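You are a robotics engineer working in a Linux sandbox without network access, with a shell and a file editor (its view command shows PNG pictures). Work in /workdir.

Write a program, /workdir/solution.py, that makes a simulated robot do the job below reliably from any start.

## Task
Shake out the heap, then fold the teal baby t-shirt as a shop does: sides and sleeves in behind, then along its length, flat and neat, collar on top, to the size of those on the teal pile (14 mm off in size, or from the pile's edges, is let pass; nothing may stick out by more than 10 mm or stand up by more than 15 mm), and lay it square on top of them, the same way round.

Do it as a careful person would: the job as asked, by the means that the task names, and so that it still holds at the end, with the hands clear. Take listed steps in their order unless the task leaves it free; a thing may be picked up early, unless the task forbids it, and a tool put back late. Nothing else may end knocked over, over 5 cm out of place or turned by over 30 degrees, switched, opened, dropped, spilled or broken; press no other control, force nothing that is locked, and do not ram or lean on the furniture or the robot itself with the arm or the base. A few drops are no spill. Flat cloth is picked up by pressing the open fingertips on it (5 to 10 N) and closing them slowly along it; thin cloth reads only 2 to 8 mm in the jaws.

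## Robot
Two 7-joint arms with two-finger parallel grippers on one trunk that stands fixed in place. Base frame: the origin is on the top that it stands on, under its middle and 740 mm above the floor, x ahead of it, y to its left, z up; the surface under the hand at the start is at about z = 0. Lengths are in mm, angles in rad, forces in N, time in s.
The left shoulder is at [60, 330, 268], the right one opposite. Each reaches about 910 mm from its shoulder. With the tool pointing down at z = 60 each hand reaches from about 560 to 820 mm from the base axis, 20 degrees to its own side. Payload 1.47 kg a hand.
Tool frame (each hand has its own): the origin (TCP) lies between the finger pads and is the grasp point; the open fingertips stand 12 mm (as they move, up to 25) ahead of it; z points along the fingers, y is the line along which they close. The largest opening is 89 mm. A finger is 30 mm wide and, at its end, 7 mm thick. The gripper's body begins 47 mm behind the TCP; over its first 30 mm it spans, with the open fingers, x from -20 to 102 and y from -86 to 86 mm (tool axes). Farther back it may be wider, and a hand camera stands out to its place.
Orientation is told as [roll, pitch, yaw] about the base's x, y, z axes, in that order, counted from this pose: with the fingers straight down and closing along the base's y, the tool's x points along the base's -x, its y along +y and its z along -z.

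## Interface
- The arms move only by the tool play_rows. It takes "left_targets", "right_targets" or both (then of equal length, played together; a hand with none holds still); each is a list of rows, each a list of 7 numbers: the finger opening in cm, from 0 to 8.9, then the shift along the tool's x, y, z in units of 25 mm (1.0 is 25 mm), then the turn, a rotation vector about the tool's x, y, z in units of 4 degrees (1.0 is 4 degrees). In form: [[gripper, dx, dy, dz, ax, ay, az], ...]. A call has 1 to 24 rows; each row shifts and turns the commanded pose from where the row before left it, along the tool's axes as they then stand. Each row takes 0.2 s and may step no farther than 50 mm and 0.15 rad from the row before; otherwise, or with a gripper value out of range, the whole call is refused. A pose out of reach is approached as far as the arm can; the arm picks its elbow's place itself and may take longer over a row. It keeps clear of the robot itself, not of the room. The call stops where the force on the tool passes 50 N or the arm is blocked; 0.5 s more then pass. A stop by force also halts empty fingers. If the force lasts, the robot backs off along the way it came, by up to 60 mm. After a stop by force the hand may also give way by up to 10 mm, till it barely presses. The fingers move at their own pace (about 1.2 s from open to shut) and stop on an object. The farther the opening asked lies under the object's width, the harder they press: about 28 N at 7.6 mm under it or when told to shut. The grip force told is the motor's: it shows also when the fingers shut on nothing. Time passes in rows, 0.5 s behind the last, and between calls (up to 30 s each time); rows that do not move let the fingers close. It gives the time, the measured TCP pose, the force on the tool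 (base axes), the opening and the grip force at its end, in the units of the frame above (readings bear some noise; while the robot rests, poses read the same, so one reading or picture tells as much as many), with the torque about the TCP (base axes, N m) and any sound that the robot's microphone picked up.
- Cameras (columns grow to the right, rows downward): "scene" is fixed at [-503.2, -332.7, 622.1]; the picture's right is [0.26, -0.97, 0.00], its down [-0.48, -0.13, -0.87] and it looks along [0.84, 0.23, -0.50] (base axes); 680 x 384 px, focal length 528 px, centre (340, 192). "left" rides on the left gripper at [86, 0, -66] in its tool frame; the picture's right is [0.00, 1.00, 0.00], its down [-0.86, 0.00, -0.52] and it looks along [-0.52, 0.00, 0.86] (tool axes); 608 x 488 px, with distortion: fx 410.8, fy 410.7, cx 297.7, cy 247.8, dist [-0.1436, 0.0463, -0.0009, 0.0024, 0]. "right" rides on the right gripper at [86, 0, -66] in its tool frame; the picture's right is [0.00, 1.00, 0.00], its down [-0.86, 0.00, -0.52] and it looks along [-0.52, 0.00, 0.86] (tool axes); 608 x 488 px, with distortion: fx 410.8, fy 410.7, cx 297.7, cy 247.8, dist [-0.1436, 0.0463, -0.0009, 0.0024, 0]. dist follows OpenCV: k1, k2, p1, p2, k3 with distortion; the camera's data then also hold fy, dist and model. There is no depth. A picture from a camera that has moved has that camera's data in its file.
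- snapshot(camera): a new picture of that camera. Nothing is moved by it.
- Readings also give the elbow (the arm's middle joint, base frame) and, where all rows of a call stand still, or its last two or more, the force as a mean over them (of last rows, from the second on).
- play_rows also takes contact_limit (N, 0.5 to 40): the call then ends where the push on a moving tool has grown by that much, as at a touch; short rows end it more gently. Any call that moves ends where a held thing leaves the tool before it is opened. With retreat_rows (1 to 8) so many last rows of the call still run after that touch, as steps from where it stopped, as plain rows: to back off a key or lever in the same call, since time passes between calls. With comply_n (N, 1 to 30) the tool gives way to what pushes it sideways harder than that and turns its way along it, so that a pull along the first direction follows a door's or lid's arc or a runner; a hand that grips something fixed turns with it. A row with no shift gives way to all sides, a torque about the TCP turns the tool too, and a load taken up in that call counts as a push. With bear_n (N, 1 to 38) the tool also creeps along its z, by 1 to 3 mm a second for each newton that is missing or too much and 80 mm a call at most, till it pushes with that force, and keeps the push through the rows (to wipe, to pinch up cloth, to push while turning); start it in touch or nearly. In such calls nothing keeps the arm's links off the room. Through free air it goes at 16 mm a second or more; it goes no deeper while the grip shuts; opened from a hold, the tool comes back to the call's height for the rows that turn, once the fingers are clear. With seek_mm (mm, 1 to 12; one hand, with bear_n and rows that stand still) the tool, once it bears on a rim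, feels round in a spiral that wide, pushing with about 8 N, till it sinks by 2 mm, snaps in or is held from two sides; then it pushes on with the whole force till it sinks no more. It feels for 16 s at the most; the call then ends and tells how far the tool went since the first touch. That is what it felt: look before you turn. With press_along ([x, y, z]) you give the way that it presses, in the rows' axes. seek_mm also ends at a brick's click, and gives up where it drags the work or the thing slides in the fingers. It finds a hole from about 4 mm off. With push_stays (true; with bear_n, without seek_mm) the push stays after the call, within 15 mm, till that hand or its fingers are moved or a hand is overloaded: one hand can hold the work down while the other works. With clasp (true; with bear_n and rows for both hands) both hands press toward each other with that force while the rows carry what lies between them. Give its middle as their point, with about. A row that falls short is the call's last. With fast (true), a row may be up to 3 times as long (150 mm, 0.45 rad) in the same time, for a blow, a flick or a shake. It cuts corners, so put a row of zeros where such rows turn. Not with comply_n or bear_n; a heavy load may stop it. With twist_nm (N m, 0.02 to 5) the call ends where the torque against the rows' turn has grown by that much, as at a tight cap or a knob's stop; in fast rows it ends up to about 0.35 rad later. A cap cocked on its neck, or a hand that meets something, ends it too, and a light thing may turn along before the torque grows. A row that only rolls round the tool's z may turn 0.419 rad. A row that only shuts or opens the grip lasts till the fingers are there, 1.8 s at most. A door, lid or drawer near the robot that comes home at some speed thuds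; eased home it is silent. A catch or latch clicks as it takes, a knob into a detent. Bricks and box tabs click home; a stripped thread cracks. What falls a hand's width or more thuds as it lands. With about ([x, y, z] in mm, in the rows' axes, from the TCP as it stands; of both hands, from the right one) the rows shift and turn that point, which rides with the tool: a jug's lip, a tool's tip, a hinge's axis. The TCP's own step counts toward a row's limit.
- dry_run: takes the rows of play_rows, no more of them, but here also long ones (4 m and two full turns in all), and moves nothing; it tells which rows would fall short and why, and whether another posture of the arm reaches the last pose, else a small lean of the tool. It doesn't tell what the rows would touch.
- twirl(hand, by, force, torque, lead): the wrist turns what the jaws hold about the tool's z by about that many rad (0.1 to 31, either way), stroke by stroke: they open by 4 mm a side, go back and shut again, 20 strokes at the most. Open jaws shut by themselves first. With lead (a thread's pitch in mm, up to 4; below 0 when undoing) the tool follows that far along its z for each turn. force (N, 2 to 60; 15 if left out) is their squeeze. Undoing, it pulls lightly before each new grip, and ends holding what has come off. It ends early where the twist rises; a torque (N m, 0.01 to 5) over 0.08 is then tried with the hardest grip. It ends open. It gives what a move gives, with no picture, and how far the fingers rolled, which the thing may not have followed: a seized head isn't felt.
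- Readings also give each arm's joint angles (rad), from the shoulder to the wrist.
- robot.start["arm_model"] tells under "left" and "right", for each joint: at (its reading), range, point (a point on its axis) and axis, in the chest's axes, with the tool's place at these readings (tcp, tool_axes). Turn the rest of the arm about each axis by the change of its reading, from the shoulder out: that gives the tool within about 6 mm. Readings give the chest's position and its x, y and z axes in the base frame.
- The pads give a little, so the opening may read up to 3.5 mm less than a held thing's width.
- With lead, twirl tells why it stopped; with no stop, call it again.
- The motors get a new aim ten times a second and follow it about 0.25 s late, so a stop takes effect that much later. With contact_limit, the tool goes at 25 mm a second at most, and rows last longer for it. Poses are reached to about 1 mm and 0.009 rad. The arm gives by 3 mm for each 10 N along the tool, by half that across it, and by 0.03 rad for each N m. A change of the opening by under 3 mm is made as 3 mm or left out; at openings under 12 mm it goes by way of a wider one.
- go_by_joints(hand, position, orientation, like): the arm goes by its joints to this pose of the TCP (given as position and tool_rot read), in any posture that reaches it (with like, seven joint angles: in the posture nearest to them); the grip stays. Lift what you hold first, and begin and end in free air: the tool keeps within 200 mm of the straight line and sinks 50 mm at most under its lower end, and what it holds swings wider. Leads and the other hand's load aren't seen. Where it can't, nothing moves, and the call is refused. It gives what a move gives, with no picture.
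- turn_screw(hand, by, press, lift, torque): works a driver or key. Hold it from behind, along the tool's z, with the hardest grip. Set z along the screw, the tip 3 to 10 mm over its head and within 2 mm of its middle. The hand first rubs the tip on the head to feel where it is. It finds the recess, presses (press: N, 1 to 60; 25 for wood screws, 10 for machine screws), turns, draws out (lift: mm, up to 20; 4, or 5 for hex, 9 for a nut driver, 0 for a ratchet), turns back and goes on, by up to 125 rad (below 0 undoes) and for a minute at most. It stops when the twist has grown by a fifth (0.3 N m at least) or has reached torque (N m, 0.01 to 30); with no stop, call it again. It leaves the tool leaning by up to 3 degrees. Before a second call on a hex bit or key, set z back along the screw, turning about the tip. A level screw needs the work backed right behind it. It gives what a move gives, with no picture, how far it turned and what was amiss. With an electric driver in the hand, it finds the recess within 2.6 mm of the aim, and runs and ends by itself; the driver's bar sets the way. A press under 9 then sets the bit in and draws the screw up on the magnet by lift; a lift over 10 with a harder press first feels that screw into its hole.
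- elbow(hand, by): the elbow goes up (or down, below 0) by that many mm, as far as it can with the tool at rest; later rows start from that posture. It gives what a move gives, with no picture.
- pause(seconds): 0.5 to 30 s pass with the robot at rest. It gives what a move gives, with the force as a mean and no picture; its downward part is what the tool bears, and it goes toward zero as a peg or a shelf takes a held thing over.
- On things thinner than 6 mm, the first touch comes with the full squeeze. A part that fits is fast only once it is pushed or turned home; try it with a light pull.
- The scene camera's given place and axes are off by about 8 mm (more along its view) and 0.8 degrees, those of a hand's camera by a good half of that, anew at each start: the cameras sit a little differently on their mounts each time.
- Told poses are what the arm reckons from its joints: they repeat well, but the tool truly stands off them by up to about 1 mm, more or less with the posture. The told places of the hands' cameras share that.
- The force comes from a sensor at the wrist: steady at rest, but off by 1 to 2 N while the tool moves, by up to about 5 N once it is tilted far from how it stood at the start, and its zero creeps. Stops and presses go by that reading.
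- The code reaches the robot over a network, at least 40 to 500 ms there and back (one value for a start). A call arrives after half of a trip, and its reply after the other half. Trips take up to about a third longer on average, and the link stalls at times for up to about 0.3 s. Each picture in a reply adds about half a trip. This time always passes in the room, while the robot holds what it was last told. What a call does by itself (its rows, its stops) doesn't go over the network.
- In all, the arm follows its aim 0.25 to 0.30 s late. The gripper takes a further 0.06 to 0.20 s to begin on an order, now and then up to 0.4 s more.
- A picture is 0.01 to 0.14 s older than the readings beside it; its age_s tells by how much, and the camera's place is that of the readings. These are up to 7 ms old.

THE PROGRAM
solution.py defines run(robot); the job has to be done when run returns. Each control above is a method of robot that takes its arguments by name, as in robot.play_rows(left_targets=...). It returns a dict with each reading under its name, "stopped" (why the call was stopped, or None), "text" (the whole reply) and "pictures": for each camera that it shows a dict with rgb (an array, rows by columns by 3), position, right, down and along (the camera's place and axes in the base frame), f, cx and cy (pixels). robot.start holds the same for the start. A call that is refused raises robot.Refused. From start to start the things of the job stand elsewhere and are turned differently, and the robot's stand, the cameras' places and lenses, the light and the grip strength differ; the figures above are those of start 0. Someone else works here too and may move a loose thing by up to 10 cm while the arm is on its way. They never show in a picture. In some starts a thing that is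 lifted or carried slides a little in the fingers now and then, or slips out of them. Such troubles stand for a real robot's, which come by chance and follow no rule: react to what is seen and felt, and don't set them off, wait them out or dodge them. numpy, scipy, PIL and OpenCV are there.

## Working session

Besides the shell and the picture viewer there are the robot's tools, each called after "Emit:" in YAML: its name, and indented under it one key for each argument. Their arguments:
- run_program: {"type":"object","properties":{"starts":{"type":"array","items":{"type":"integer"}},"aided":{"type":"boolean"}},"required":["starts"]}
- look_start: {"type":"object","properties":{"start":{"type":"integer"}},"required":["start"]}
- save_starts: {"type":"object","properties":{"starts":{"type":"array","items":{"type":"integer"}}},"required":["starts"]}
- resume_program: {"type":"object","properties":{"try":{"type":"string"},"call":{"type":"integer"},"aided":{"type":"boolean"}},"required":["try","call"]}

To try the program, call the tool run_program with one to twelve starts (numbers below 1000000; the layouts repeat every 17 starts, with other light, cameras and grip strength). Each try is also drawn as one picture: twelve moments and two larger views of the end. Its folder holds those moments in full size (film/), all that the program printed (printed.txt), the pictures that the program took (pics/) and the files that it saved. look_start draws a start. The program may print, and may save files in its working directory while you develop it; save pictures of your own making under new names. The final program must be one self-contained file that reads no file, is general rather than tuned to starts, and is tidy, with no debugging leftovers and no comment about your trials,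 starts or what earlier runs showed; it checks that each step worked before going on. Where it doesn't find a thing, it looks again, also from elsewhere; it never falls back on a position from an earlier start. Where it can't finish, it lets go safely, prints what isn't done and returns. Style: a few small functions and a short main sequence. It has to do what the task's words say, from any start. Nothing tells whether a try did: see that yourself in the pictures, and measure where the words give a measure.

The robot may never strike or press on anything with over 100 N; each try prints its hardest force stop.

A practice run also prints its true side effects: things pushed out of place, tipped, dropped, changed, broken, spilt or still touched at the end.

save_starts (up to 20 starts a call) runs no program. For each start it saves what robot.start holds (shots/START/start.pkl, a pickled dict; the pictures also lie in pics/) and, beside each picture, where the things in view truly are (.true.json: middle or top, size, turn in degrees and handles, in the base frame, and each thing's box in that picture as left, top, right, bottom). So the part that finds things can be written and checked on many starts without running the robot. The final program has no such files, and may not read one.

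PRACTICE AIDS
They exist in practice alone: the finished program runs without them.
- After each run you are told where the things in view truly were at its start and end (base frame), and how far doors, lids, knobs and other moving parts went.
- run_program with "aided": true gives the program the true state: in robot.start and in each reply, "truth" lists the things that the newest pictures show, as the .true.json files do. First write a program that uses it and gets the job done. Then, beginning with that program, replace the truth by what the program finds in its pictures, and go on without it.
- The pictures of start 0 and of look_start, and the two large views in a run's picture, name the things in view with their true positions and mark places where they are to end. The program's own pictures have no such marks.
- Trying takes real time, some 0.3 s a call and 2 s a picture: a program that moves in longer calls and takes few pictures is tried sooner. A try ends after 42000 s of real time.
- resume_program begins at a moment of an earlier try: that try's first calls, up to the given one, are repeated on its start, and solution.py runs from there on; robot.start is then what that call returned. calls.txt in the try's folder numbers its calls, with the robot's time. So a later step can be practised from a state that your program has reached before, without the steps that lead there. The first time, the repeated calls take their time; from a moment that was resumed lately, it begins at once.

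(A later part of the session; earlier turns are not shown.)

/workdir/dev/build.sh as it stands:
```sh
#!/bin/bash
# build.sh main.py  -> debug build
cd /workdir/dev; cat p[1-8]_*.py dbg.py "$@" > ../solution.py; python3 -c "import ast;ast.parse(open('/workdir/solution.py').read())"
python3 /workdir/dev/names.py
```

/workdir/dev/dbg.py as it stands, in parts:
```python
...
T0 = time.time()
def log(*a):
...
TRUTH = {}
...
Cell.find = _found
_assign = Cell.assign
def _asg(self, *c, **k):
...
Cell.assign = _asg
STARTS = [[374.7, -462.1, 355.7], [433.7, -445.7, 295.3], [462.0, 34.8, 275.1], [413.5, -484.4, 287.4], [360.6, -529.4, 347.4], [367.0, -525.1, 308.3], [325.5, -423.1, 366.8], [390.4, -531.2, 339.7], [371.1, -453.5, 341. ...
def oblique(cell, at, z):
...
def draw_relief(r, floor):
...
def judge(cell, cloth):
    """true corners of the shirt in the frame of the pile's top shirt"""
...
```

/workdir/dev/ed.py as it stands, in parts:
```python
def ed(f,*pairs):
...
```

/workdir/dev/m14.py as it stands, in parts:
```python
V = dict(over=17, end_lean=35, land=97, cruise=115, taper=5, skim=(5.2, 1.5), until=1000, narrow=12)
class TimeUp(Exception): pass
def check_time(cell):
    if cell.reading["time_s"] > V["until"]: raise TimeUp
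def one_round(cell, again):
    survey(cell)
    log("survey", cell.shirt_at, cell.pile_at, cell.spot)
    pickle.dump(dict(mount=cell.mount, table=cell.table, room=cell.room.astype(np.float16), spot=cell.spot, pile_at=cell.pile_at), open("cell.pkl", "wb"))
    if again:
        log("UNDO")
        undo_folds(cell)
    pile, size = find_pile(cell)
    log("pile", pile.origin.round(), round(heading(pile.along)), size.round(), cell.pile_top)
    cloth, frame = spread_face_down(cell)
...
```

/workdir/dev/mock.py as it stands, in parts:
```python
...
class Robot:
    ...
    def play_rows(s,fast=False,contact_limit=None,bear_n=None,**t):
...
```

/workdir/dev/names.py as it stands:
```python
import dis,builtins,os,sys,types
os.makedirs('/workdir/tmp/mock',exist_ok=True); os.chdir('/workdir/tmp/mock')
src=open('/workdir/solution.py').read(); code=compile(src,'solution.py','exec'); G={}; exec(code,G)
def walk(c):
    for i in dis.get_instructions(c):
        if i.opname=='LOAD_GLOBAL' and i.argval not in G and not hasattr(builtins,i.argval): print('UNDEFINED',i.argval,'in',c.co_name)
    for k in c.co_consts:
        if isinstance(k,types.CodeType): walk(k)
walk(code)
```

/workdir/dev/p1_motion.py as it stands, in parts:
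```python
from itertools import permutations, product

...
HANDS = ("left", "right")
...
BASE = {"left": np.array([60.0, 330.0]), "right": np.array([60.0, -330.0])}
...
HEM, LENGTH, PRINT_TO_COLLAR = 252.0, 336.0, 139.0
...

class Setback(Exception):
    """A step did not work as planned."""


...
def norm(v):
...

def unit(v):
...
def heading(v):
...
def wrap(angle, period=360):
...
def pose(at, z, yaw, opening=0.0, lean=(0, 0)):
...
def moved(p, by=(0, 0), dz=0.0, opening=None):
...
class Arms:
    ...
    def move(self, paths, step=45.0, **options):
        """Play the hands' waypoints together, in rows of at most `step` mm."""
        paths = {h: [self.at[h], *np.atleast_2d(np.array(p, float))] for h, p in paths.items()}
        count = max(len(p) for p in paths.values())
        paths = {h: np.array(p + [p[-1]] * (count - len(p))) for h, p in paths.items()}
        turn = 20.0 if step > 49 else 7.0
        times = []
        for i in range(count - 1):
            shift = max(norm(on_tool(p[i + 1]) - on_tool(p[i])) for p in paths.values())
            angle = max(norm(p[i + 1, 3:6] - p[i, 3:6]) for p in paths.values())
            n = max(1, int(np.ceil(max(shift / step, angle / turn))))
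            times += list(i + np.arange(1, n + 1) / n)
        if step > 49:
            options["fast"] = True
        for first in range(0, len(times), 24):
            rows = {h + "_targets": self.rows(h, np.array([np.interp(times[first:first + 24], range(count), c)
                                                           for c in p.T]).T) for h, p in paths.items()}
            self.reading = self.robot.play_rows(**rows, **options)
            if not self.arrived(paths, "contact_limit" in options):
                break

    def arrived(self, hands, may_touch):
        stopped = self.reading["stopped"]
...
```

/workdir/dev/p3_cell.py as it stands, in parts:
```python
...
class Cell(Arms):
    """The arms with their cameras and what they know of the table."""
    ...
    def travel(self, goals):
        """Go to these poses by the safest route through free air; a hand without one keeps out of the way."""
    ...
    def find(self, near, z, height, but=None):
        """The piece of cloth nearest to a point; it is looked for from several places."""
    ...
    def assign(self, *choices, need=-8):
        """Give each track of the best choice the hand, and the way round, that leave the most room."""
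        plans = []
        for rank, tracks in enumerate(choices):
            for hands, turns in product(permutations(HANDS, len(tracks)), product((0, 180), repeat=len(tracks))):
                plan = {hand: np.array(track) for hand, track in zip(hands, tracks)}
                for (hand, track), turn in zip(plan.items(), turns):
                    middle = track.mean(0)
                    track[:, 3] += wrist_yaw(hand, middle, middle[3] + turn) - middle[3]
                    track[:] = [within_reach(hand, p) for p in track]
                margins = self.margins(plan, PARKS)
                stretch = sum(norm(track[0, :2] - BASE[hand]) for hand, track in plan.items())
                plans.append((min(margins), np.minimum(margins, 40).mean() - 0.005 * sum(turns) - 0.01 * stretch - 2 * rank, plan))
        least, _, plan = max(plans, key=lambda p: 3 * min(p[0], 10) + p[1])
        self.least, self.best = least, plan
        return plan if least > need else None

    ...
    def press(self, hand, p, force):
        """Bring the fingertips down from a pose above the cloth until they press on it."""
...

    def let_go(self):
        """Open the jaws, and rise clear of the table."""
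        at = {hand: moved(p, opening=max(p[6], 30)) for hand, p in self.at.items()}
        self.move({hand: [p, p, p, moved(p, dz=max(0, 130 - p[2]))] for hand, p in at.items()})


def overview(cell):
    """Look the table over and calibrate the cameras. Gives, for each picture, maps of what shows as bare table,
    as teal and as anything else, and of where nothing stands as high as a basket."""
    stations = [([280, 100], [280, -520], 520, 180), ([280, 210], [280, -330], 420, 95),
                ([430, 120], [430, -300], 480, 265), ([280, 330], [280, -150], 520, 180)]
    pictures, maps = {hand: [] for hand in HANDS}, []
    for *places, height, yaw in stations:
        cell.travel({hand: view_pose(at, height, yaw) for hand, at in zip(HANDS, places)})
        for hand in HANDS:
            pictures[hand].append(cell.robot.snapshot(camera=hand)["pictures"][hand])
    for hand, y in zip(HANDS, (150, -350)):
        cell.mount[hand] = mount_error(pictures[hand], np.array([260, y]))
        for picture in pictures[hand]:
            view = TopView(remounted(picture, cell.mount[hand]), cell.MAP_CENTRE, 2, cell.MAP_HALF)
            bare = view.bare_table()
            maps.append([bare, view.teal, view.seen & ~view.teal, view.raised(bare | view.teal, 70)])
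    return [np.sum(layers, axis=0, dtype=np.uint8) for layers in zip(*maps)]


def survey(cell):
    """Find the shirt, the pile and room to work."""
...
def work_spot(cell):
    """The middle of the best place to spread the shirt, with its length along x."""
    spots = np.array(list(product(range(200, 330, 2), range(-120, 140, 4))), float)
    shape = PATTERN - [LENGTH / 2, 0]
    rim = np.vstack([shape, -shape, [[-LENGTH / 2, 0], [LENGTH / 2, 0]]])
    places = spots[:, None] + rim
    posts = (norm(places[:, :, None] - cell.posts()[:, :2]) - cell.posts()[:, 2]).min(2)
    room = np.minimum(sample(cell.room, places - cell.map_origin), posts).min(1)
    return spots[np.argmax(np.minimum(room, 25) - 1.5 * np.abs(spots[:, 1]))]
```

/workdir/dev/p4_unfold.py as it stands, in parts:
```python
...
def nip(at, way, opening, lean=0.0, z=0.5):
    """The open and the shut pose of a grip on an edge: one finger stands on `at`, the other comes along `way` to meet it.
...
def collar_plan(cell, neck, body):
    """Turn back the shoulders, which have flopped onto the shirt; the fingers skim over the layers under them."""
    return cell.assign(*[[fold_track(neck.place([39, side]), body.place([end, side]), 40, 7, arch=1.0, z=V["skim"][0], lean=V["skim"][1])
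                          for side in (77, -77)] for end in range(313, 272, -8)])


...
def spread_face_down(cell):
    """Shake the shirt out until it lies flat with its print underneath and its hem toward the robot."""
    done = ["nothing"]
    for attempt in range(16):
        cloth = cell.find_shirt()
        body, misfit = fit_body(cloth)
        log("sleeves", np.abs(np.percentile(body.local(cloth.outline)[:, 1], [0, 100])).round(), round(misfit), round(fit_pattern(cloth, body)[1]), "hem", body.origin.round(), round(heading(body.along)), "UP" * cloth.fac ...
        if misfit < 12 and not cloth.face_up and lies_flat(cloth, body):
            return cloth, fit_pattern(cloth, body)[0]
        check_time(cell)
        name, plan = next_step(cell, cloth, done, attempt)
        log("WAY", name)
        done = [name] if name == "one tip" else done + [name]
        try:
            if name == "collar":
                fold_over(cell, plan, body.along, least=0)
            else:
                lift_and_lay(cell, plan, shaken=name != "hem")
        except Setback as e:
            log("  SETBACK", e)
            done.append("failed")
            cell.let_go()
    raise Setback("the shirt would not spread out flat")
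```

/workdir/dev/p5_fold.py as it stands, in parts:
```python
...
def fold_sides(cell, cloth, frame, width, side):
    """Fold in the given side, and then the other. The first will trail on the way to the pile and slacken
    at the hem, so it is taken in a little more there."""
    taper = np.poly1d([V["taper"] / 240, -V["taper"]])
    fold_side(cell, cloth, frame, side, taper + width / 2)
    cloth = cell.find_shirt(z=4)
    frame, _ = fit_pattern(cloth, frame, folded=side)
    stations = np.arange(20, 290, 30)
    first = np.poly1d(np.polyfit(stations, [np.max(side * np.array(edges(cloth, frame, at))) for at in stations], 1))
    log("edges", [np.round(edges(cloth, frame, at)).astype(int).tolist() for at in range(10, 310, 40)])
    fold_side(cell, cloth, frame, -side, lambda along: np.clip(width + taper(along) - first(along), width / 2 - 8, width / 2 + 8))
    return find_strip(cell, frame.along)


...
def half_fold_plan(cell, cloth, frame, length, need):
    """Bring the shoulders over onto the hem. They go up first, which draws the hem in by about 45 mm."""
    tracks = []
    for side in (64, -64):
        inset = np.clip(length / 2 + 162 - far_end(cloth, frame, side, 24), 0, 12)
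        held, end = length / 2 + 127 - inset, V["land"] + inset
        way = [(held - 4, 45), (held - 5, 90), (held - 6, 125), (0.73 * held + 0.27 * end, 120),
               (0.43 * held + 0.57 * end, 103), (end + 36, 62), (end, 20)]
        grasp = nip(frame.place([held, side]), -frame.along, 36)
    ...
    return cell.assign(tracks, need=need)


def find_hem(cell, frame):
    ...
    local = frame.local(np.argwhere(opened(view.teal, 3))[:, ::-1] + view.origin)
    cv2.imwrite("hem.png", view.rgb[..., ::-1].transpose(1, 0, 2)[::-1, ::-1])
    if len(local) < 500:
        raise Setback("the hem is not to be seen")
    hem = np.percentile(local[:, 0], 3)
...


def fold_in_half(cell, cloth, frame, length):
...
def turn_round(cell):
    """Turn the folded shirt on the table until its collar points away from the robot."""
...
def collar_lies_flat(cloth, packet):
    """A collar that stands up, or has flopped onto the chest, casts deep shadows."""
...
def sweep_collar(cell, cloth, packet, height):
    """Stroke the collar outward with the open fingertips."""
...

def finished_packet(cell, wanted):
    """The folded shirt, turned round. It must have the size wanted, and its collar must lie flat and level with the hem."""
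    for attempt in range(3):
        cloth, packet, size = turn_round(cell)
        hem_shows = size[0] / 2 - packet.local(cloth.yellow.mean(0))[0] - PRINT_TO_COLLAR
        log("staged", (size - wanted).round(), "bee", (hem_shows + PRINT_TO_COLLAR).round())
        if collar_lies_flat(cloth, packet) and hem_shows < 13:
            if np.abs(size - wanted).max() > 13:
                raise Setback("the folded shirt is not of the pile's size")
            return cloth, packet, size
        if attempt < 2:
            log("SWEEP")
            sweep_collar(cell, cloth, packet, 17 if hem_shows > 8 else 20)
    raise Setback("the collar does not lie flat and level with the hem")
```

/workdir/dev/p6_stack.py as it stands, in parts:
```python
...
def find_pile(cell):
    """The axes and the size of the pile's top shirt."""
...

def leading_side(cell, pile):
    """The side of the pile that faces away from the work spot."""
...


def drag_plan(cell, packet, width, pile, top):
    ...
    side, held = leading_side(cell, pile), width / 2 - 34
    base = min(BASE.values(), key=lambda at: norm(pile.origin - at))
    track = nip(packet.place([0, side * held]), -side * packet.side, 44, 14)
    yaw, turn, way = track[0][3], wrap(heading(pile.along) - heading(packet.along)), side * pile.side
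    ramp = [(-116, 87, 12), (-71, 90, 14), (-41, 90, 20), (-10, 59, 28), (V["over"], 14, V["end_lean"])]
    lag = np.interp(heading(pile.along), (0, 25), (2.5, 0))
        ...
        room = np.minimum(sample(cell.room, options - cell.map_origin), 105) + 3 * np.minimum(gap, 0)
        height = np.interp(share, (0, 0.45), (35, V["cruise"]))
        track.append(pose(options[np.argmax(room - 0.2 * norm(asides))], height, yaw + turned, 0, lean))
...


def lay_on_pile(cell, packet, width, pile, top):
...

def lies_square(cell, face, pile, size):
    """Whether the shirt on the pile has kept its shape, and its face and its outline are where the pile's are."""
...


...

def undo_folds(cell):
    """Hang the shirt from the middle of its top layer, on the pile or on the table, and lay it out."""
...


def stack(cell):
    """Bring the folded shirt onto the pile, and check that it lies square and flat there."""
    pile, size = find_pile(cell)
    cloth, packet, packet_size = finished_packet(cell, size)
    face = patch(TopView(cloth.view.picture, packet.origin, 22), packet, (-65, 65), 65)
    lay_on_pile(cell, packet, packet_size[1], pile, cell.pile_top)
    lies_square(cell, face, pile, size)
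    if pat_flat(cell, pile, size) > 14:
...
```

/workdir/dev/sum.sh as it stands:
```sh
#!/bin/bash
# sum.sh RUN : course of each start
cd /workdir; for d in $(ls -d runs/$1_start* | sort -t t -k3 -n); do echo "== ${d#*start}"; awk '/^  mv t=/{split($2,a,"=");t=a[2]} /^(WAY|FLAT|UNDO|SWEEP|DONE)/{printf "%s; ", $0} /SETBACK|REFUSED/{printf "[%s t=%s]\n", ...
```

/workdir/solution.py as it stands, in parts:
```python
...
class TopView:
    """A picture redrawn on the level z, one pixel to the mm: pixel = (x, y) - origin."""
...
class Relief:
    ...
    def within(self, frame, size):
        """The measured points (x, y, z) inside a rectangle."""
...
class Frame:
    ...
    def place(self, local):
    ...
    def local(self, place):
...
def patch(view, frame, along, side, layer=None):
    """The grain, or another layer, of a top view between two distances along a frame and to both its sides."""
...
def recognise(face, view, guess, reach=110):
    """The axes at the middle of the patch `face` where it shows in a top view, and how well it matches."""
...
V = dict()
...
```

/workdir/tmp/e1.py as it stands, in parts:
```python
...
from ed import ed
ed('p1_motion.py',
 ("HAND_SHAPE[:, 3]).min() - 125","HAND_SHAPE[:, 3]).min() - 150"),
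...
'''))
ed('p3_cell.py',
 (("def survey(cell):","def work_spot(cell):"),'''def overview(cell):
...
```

```bash
cd /workdir/dev; cat > /tmp/edit15.py <<'E'
from ed import ed
ed('p1_motion.py',
 ('''            self.reading = self.robot.play_rows(**rows, **options)
''','''            try:
                self.reading = self.robot.play_rows(**rows, **options)
            except self.robot.Refused as refusal:
                self.reading = {**self.reading, "stopped": str(refusal)}
'''))
ed('p3_cell.py',
 ('''        least, _, plan = max(plans, key=lambda p: 3 * min(p[0], 10) + p[1])
        self.least, self.best = least, plan
''','''        least, _, plan = max(plans, key=lambda p: 3 * min(p[0], 10) + p[1])
        log("  assign least %.0f" % least, {h: t[0, :4].round().tolist() for h, t in plan.items()})
'''),
 (('    def let_go(self):','def overview'),'''    def let_go(self):
        """Open the jaws, and rise clear of the table."""
        for hand in HANDS:
            at = moved(self.at[hand], opening=max(self.at[hand][6], 30))
            with suppress(Setback):
                self.move({hand: [at, at, at, moved(at, dz=max(0, 130 - at[2]))]})


'''),
 ('''    return spots[np.argmax(np.minimum(room, 25) - 1.5 * np.abs(spots[:, 1]))]''',
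  '''    best = np.argmax(np.minimum(room, 25) - 1.5 * np.abs(spots[:, 1]))
    if room[best] < -40:
        raise Setback("there is no room between the two arms to spread the shirt")
    return spots[best]'''))
ed('p1_motion.py',('from itertools import','from contextlib import suppress\nfrom itertools import'))
ed('p4_unfold.py',
 ('z=V["skim"][0], lean=V["skim"][1]','z=5.2, lean=1.5'),
 ('''        except Setback as e:
            log("  SETBACK", e)
''','''        except Setback as trouble:
            print(f"Spreading goes on after a setback: {trouble}.")
            log("  SETBACK", trouble)
'''))
ed('p5_fold.py',
 ('np.poly1d([V["taper"] / 240, -V["taper"]])','np.poly1d([5 / 240, -5])'),
 ('V["land"] + inset','97 + inset'),
 ('''    cv2.imwrite("hem.png", view.rgb[..., ::-1].transpose(1, 0, 2)[::-1, ::-1])
''',''),
 (('def finished_packet',None),'''def finished_packet(cell, wanted):
    """The folded shirt, turned round. It must have the size wanted, and its collar must lie flat and level with the hem."""
    for attempt in range(4):
        cloth, packet, size = turn_round(cell)
        hem_shows = size[0] / 2 - packet.local(cloth.yellow.mean(0))[0] - PRINT_TO_COLLAR
        log("staged", (size - wanted).round(), "bee", (hem_shows + PRINT_TO_COLLAR).round())
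        if collar_lies_flat(cloth, packet) and hem_shows < 13:
            if np.abs(size - wanted + [0, 3]).max() > 12.5:
                raise Setback("the folded shirt is not of the pile's size")
            return cloth, packet, size
        if attempt < 3:
            log("SWEEP")
            sweep_collar(cell, cloth, packet, (17 if hem_shows > 8 else 21) - 2.5 * attempt)
    raise Setback("the collar does not lie flat and level with the hem")
'''))
ed('p6_stack.py',
 ('''def leading_side(''','''def nearest_base(at):
    return min(BASE.values(), key=lambda base: norm(at - base))


def leading_side('''),
 (('    base = min(BASE.values(), key=lambda at','    yaw, turn, way'),'''    base = nearest_base(pile.origin)
    # Leaning away from the arm's base as well keeps the wrist from straightening out.
    away = 6 * np.sign(packet.along @ (packet.origin - base)) * packet.along
    track = [p + [0, 0, 1, 0, *away, 0] for p in nip(packet.place([0, side * held]), -side * packet.side, 44, 14)]
'''),
 ('(V["over"], 14, V["end_lean"])','(16, 14, 35)'),
 ('V["cruise"]','115'),
 (('def lies_square','def undo_folds'),'''def over_pile(cell, at, z, yaw, opening):
    """A pose above the pile, leaned as far as the arm needs so near its base."""
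    out = at - nearest_base(at)
    return pose(at, cell.pile_top + z, yaw, opening, np.clip((215 - norm(out)) / 4, 0, 22) * unit(out))


def pat_flat(cell, pile, size):
    """Press down what stands up on the shirt. Gives by how much its highest point then stands over the rest."""
    for attempt in range(7):
        relief = cell.relief(pile.origin, cell.pile_top)
        points = relief.within(pile, size - 12) - [0, 0, cell.pile_top]
        peak = points[points[:, 2] >= np.percentile(points[:, 2], 99)]
        *at, height = peak[norm(peak[:, :2] - np.median(peak[:, :2], axis=0)).argmin()]
        excess = height - min(np.median(points[:, 2]), 22)
        log("RELIEF", np.percentile(points[:, 2], [10, 50, 90, 99.5]).round(), pile.local(at).round(), "true", TRUTH.get("top_z", 0) - 40)
        draw_relief(relief, cell.pile_top)
        if attempt == 6 or excess < 8:
            return excess
        for hand, track in (cell.assign([[over_pile(cell, at, 45, heading(pile.along), 20)]], need=3) or {}).items():
            cell.press(hand, track[0], 10)
            cell.move({hand: moved(cell.at[hand], dz=90)})


def tuck_in(cell, outline, pile, size):
    """With shut fingers, push in the part of the shirt that overhangs the pile most; it springs back a little."""
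    beyond = np.abs(outline) - size / 2
    worst, axis = np.unravel_index(beyond.argmax(), beyond.shape)
    at = outline[(beyond[:, axis] > beyond.max() - 4) & (norm(outline - outline[worst]) < 30)].mean(0)
    at[axis] = np.sign(at[axis]) * size[axis] / 2
    out = np.sign(at[axis]) * (pile.along, pile.side)[axis]
    edge = over_pile(cell, pile.place(at), 6, heading(out) + 90, 0)
    track = [moved(edge, by * out, dz + norm(edge[4:6]) / 4) for by, dz in ((36, 50), (36, 0), (-6, 0), (20, 3), (20, 80))]
    log("TUCK", at.round(), edge[4:6].round())
    for hand, track in (cell.assign([track]) or {}).items():
        cell.travel({hand: moved(track[0], dz=40)})
        cell.move({hand: track}, step=9)


def neaten(cell, face, pile, size):
    """Flatten and square the shirt on the pile, and check that its outline and its face are where the pile's are."""
    for attempt in range(4):
        stands_up = pat_flat(cell, pile, size)
        cloth = cell.find(pile.origin, cell.pile_top + 11, 400)
        outline = pile.local(cloth.outline)
        overhang = np.array([outline.max(0), -outline.min(0)]) - size / 2
        now, likeness = recognise(face, TopView(cloth.view.picture, pile.origin, cell.pile_top + 22), pile)
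        shift, turn = np.abs(pile.local(now.origin)).max(), wrap(heading(now.along) - heading(pile.along))
        log("ON PILE", pile.local(now.origin).round(), round(turn), round(likeness, 2), "beyond", overhang.ravel().round())
        judge(cell, cloth)
        if attempt == 3 or not 7 < overhang.max() < 25:
            break
        tuck_in(cell, outline, pile, size)
    if stands_up > 12:
        raise Setback("the shirt does not lie flat on the pile")
    if overhang.max() > 9.5 or overhang.sum(0).max() > 13.5 or likeness < 0.55 or shift > 12 or abs(turn) > 5.5:
        raise Setback("the shirt does not lie square on the pile")


'''),
 (('def stack(cell):',None),'''def stack(cell):
    pile, size = find_pile(cell)
    cloth, packet, packet_size = finished_packet(cell, size)
    face = patch(TopView(cloth.view.picture, packet.origin, 22), packet, (-65, 65), 65)
    lay_on_pile(cell, packet, packet_size[1], pile, cell.pile_top)
    neaten(cell, face, pile, size)
'''))
s=open('dbg.py').read()
i=s.index('_assign = Cell.assign'); j=s.index('STARTS =')
open('dbg.py','w').write(s[:i]+s[j:]+'''
class TimeUp(Exception): pass
def check_time(cell, spare=0):
    if cell.reading["time_s"] > UNTIL - spare: raise TimeUp
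_run = run
def run(robot):
    try:
        _run(robot)
    except TimeUp:
        log("TIME UP")
    print("real", round(time.time() - T0))
''')
open('p7_main.py','w').write('''

# ---------------------------------------------------------------- the job

def fold_and_stack(cell):
    survey(cell)
    log("survey", cell.shirt_at, cell.pile_at, cell.spot)
    save_cell(cell)
    if cell.pile_top is not None:
        log("UNDO")
        undo_folds(cell)
    pile, size = find_pile(cell)
    log("pile", pile.origin.round(), round(heading(pile.along)), size.round(), cell.pile_top)
    cloth, frame = spread_face_down(cell)
    log("FLAT")
    check_time(cell, 200)
    strip = fold_sides(cell, cloth, frame, size[1] - SETTLING, leading_side(cell, pile))
    fold_in_half(cell, *strip)
    stack(cell)
    log("DONE")


def run(robot):
    cell = Cell(robot)
    for _ in range(ROUNDS):
        try:
            fold_and_stack(cell)
            print("The shirt lies folded on the pile.")
            break
        except (Setback, ValueError, IndexError) as trouble:  # The last two: a picture lacks what was looked for.
            print(f"This attempt is given up: {trouble}.")
            log("ROUND SETBACK", repr(trouble), traceback.format_exc() * (not isinstance(trouble, Setback)))
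            cell.let_go()
        check_time(cell)
    else:
        print("Not done: the shirt does not lie folded and square on the pile.")
    with suppress(Setback):
        cell.travel({})
''')
ed('p1_motion.py',('''

class Setback''','''SETTLING = 16.0  # by how much the folded shirt widens as it is moved and flattened
ROUNDS = 7


class Setback'''))
open('dbg.py','a').write('''import traceback
def save_cell(cell):
    pickle.dump(dict(mount=cell.mount, table=cell.table, room=cell.room.astype(np.float16), spot=cell.spot, pile_at=cell.pile_at), open("cell.pkl", "wb"))
''')
open('m15.py','w').write('UNTIL = 1100\n')
E
python3 /tmp/edit15.py 2>&1 || PYTHONPATH=. python3 /tmp/edit15.py; cat > final.sh <<'E'
#!/bin/bash
# final.sh -> tidy solution.py
cd /workdir/dev; cat p[1-8]_*.py | grep -vE '^\s*(log|truth_now|judge|draw_relief|check_time|save_cell)\(' > ../solution.py; python3 names.py; wc -l ../solution.py
E
chmod +x final.sh; sed -i 's/(WAY|FLAT|UNDO|SWEEP|DONE)/(WAY|FLAT|UNDO|SWEEP|DONE|TUCK)/' sum.sh; ./final.sh; sed -n 1,35p ../solution.py; ./build.sh m15.py; cd ..; python3 dev/mock.py 0 037_start323:0~80; grep -vE "^  mv|^find" tmp/mock/log.txt | cut -c1-150 | tail -50
```

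```text
Traceback (most recent call last):
  File "/tmp/edit15.py", line 1, in <module>
    from ed import ed
ModuleNotFoundError: No module named 'ed'
1228 ../solution.py
from contextlib import suppress
from itertools import permutations, product

import cv2
import numpy as np
from scipy.ndimage import distance_transform_edt, gaussian_filter1d, map_coordinates, maximum_filter1d
from scipy.optimize import least_squares
from scipy.spatial.transform import Rotation

# Lengths are in mm and angles in degrees. A hand's pose is [x, y, z, yaw, lean x, lean y, opening]: the point
# between its fingertips, the heading that its camera looks toward, and the way that its wrist leans.
HANDS = ("left", "right")
SIDE = {"left": 1, "right": -1}
BASE = {"left": np.array([60.0, 330.0]), "right": np.array([60.0, -330.0])}
CAMERA = np.array([86.0, 0.0, -66.0])
OPEN = 89.0
PARKS = {hand: np.array([260, 460 * SIDE[hand], 328, 180, 0, 0, OPEN]) for hand in HANDS}
# Spheres (x, y, z, radius) that cover a hand, in its tool frame; the last two move out with the fingers.
HAND_SHAPE = np.array([[0, 0, 0, 20], [0, 0, -75, 55], [88, 0, -68, 28], [-15, 0, -125, 48], [0, 0, -180, 45],
                       [0, 20, -62, 24], [0, -20, -62, 24]])
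# The robot's mast and arm bases as upright cylinders (x, y, radius, height).
POSTS = np.array([[0, 0, 25, 600], [0, 0, 50, 70], [48, 0, 32, 105], [60, 330, 60, 330], [60, -330, 60, 330]])

# The flat shirt's outline as (distance from the hem, distance from the middle line).
HALF_PATTERN = np.array([[0, 126], [188, 129], [182, 168], [245, 205], [298, 114], [320, 65], [336, 45]])
PATTERN = np.vstack([HALF_PATTERN, [[324, 0]], HALF_PATTERN[::-1] * [1, -1]]).astype(float)
HEM, LENGTH, PRINT_TO_COLLAR = 252.0, 336.0, 139.0
# The dark lines on one half of the collar as (distance from the neck, distance from the middle line).
COLLAR_SEAMS = ([[39, 37], [22, 50], [2, 56], [34, 112]], [[15, 0], [11, 36], [-1, 40]])
SETTLING = 16.0  # by how much the folded shirt widens as it is moved and flattened
ROUNDS = 7


class Setback(Exception):
    """A step did not work as planned."""
The shirt lies folded on the pile.
real 34
pieces [([244.0, -578.0], 29230.0, np.float64(0.89), np.float64(0.86)), ([126.0, -102.0], 24678.5, np.float64(0.85), np.float64(0.76))]
survey [ 125.92485046 -102.18200684] [ 244.29055786 -577.9932251 ] [256.   0.]
pile [ 244. -574.] -9 [177. 164.] 38.0
sleeves [104.  79.] 76 107 hem [  60. -115.] 22 UP
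  assign least 16 {'right': [203.0, -152.0, 0.0, 120.0]}
WAY one tip
sleeves [157. 227.] 43 120 hem [203. -18.] -9 UP
  assign least 30 {'right': [284.0, -177.0, 0.0, 274.0], 'left': [256.0, 190.0, 0.0, 94.0]}
WAY two tips
sleeves [198. 194.] 7 75 hem [85. 16.] -3 
  assign least 11 {'left': [254.0, 87.0, 6.0, 265.0], 'right': [248.0, -67.0, 6.0, 85.0]}
WAY collar
sleeves [199. 201.] 6 6 hem [105.  14.] -4 
  assign least 11 {'left': [120.0, 128.0, 1.0, 251.0], 'right': [103.0, -102.0, 0.0, 101.0]}
WAY hem
sleeves [204. 207.] 5 10 hem [91.  4.] 0 
FLAT
  assign least 5 {'right': [346.0, -188.0, 0.0, 180.0], 'left': [136.0, -118.0, 0.0, 180.0]}
edges [[-72, 127], [-77, 127], [-78, 126], [-77, 127], [-76, 128], [-76, 177], [-79, 204], [-84, 147]]
  assign least 6 {'left': [343.0, 196.0, 0.0, 0.0], 'right': [134.0, 123.0, 0.0, 180.0]}
strip [348. 150.] [90.  8.] [[-73, 72], [-76, 74], [-77, 74], [-76, 75], [-75, 75], [-74, 74], [-77, 74], [-82, 74]]
  assign least -8 {'left': [407.0, 70.0, 0.0, 270.0], 'right': [403.0, -58.0, 0.0, 90.0]}
  assign least 20 {'left': [180.0, 7.0, 36.0, 180.0]}
strip [349. 150.] [62.  6.] [[-72, 74], [-76, 76], [-78, 76], [-76, 75], [-74, 75], [-74, 74], [-77, 74], [-83, 73]]
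  assign least 2 {'left': [379.0, 72.0, 0.0, 270.0], 'right': [381.0, -56.0, 0.0, 90.0]}
hem at [47.  3.] [109.   9.]
packet [189.   9.] -180 [173. 154.]
  assign least 23 {'right': [189.0, 9.0, 42.0, 90.0]}
packet [244. -25.] 1 [175. 159.]
staged [-2. -4.] bee 147.0
collar 0.83
  assign least 2 {'right': [245.0, -93.0, 8.0, 181.0]}
T   piles []
T   piles []
T   piles []
RELIEF [16. 26. 33. 38.] [-50.  48.] true -40
  assign least 38 {'right': [202.0, -519.0, 83.0, -9.0]}
RELIEF [ 6. 16. 27. 33.] [-63. -55.] true -40
  assign least 38 {'right': [173.0, -619.0, 83.0, -9.0]}
RELIEF [14. 24. 30. 33.] [-70.  36.] true -40
  assign least 38 {'right': [181.0, -528.0, 83.0, -9.0]}
RELIEF [14. 22. 27. 28.] [-42. -55.] true -40
ON PILE [-3. -5.] 2 0.9 beyond [-6.  5.  5.  5.]
DONE
```

```bash
cd /workdir
tail -3 solution.py
```

```text
def save_cell(cell):
    pickle.dump(dict(mount=cell.mount, table=cell.table, room=cell.room.astype(np.float16), spot=cell.spot, pile_at=cell.pile_at), open("cell.pkl", "wb"))
UNTIL = 1100
```

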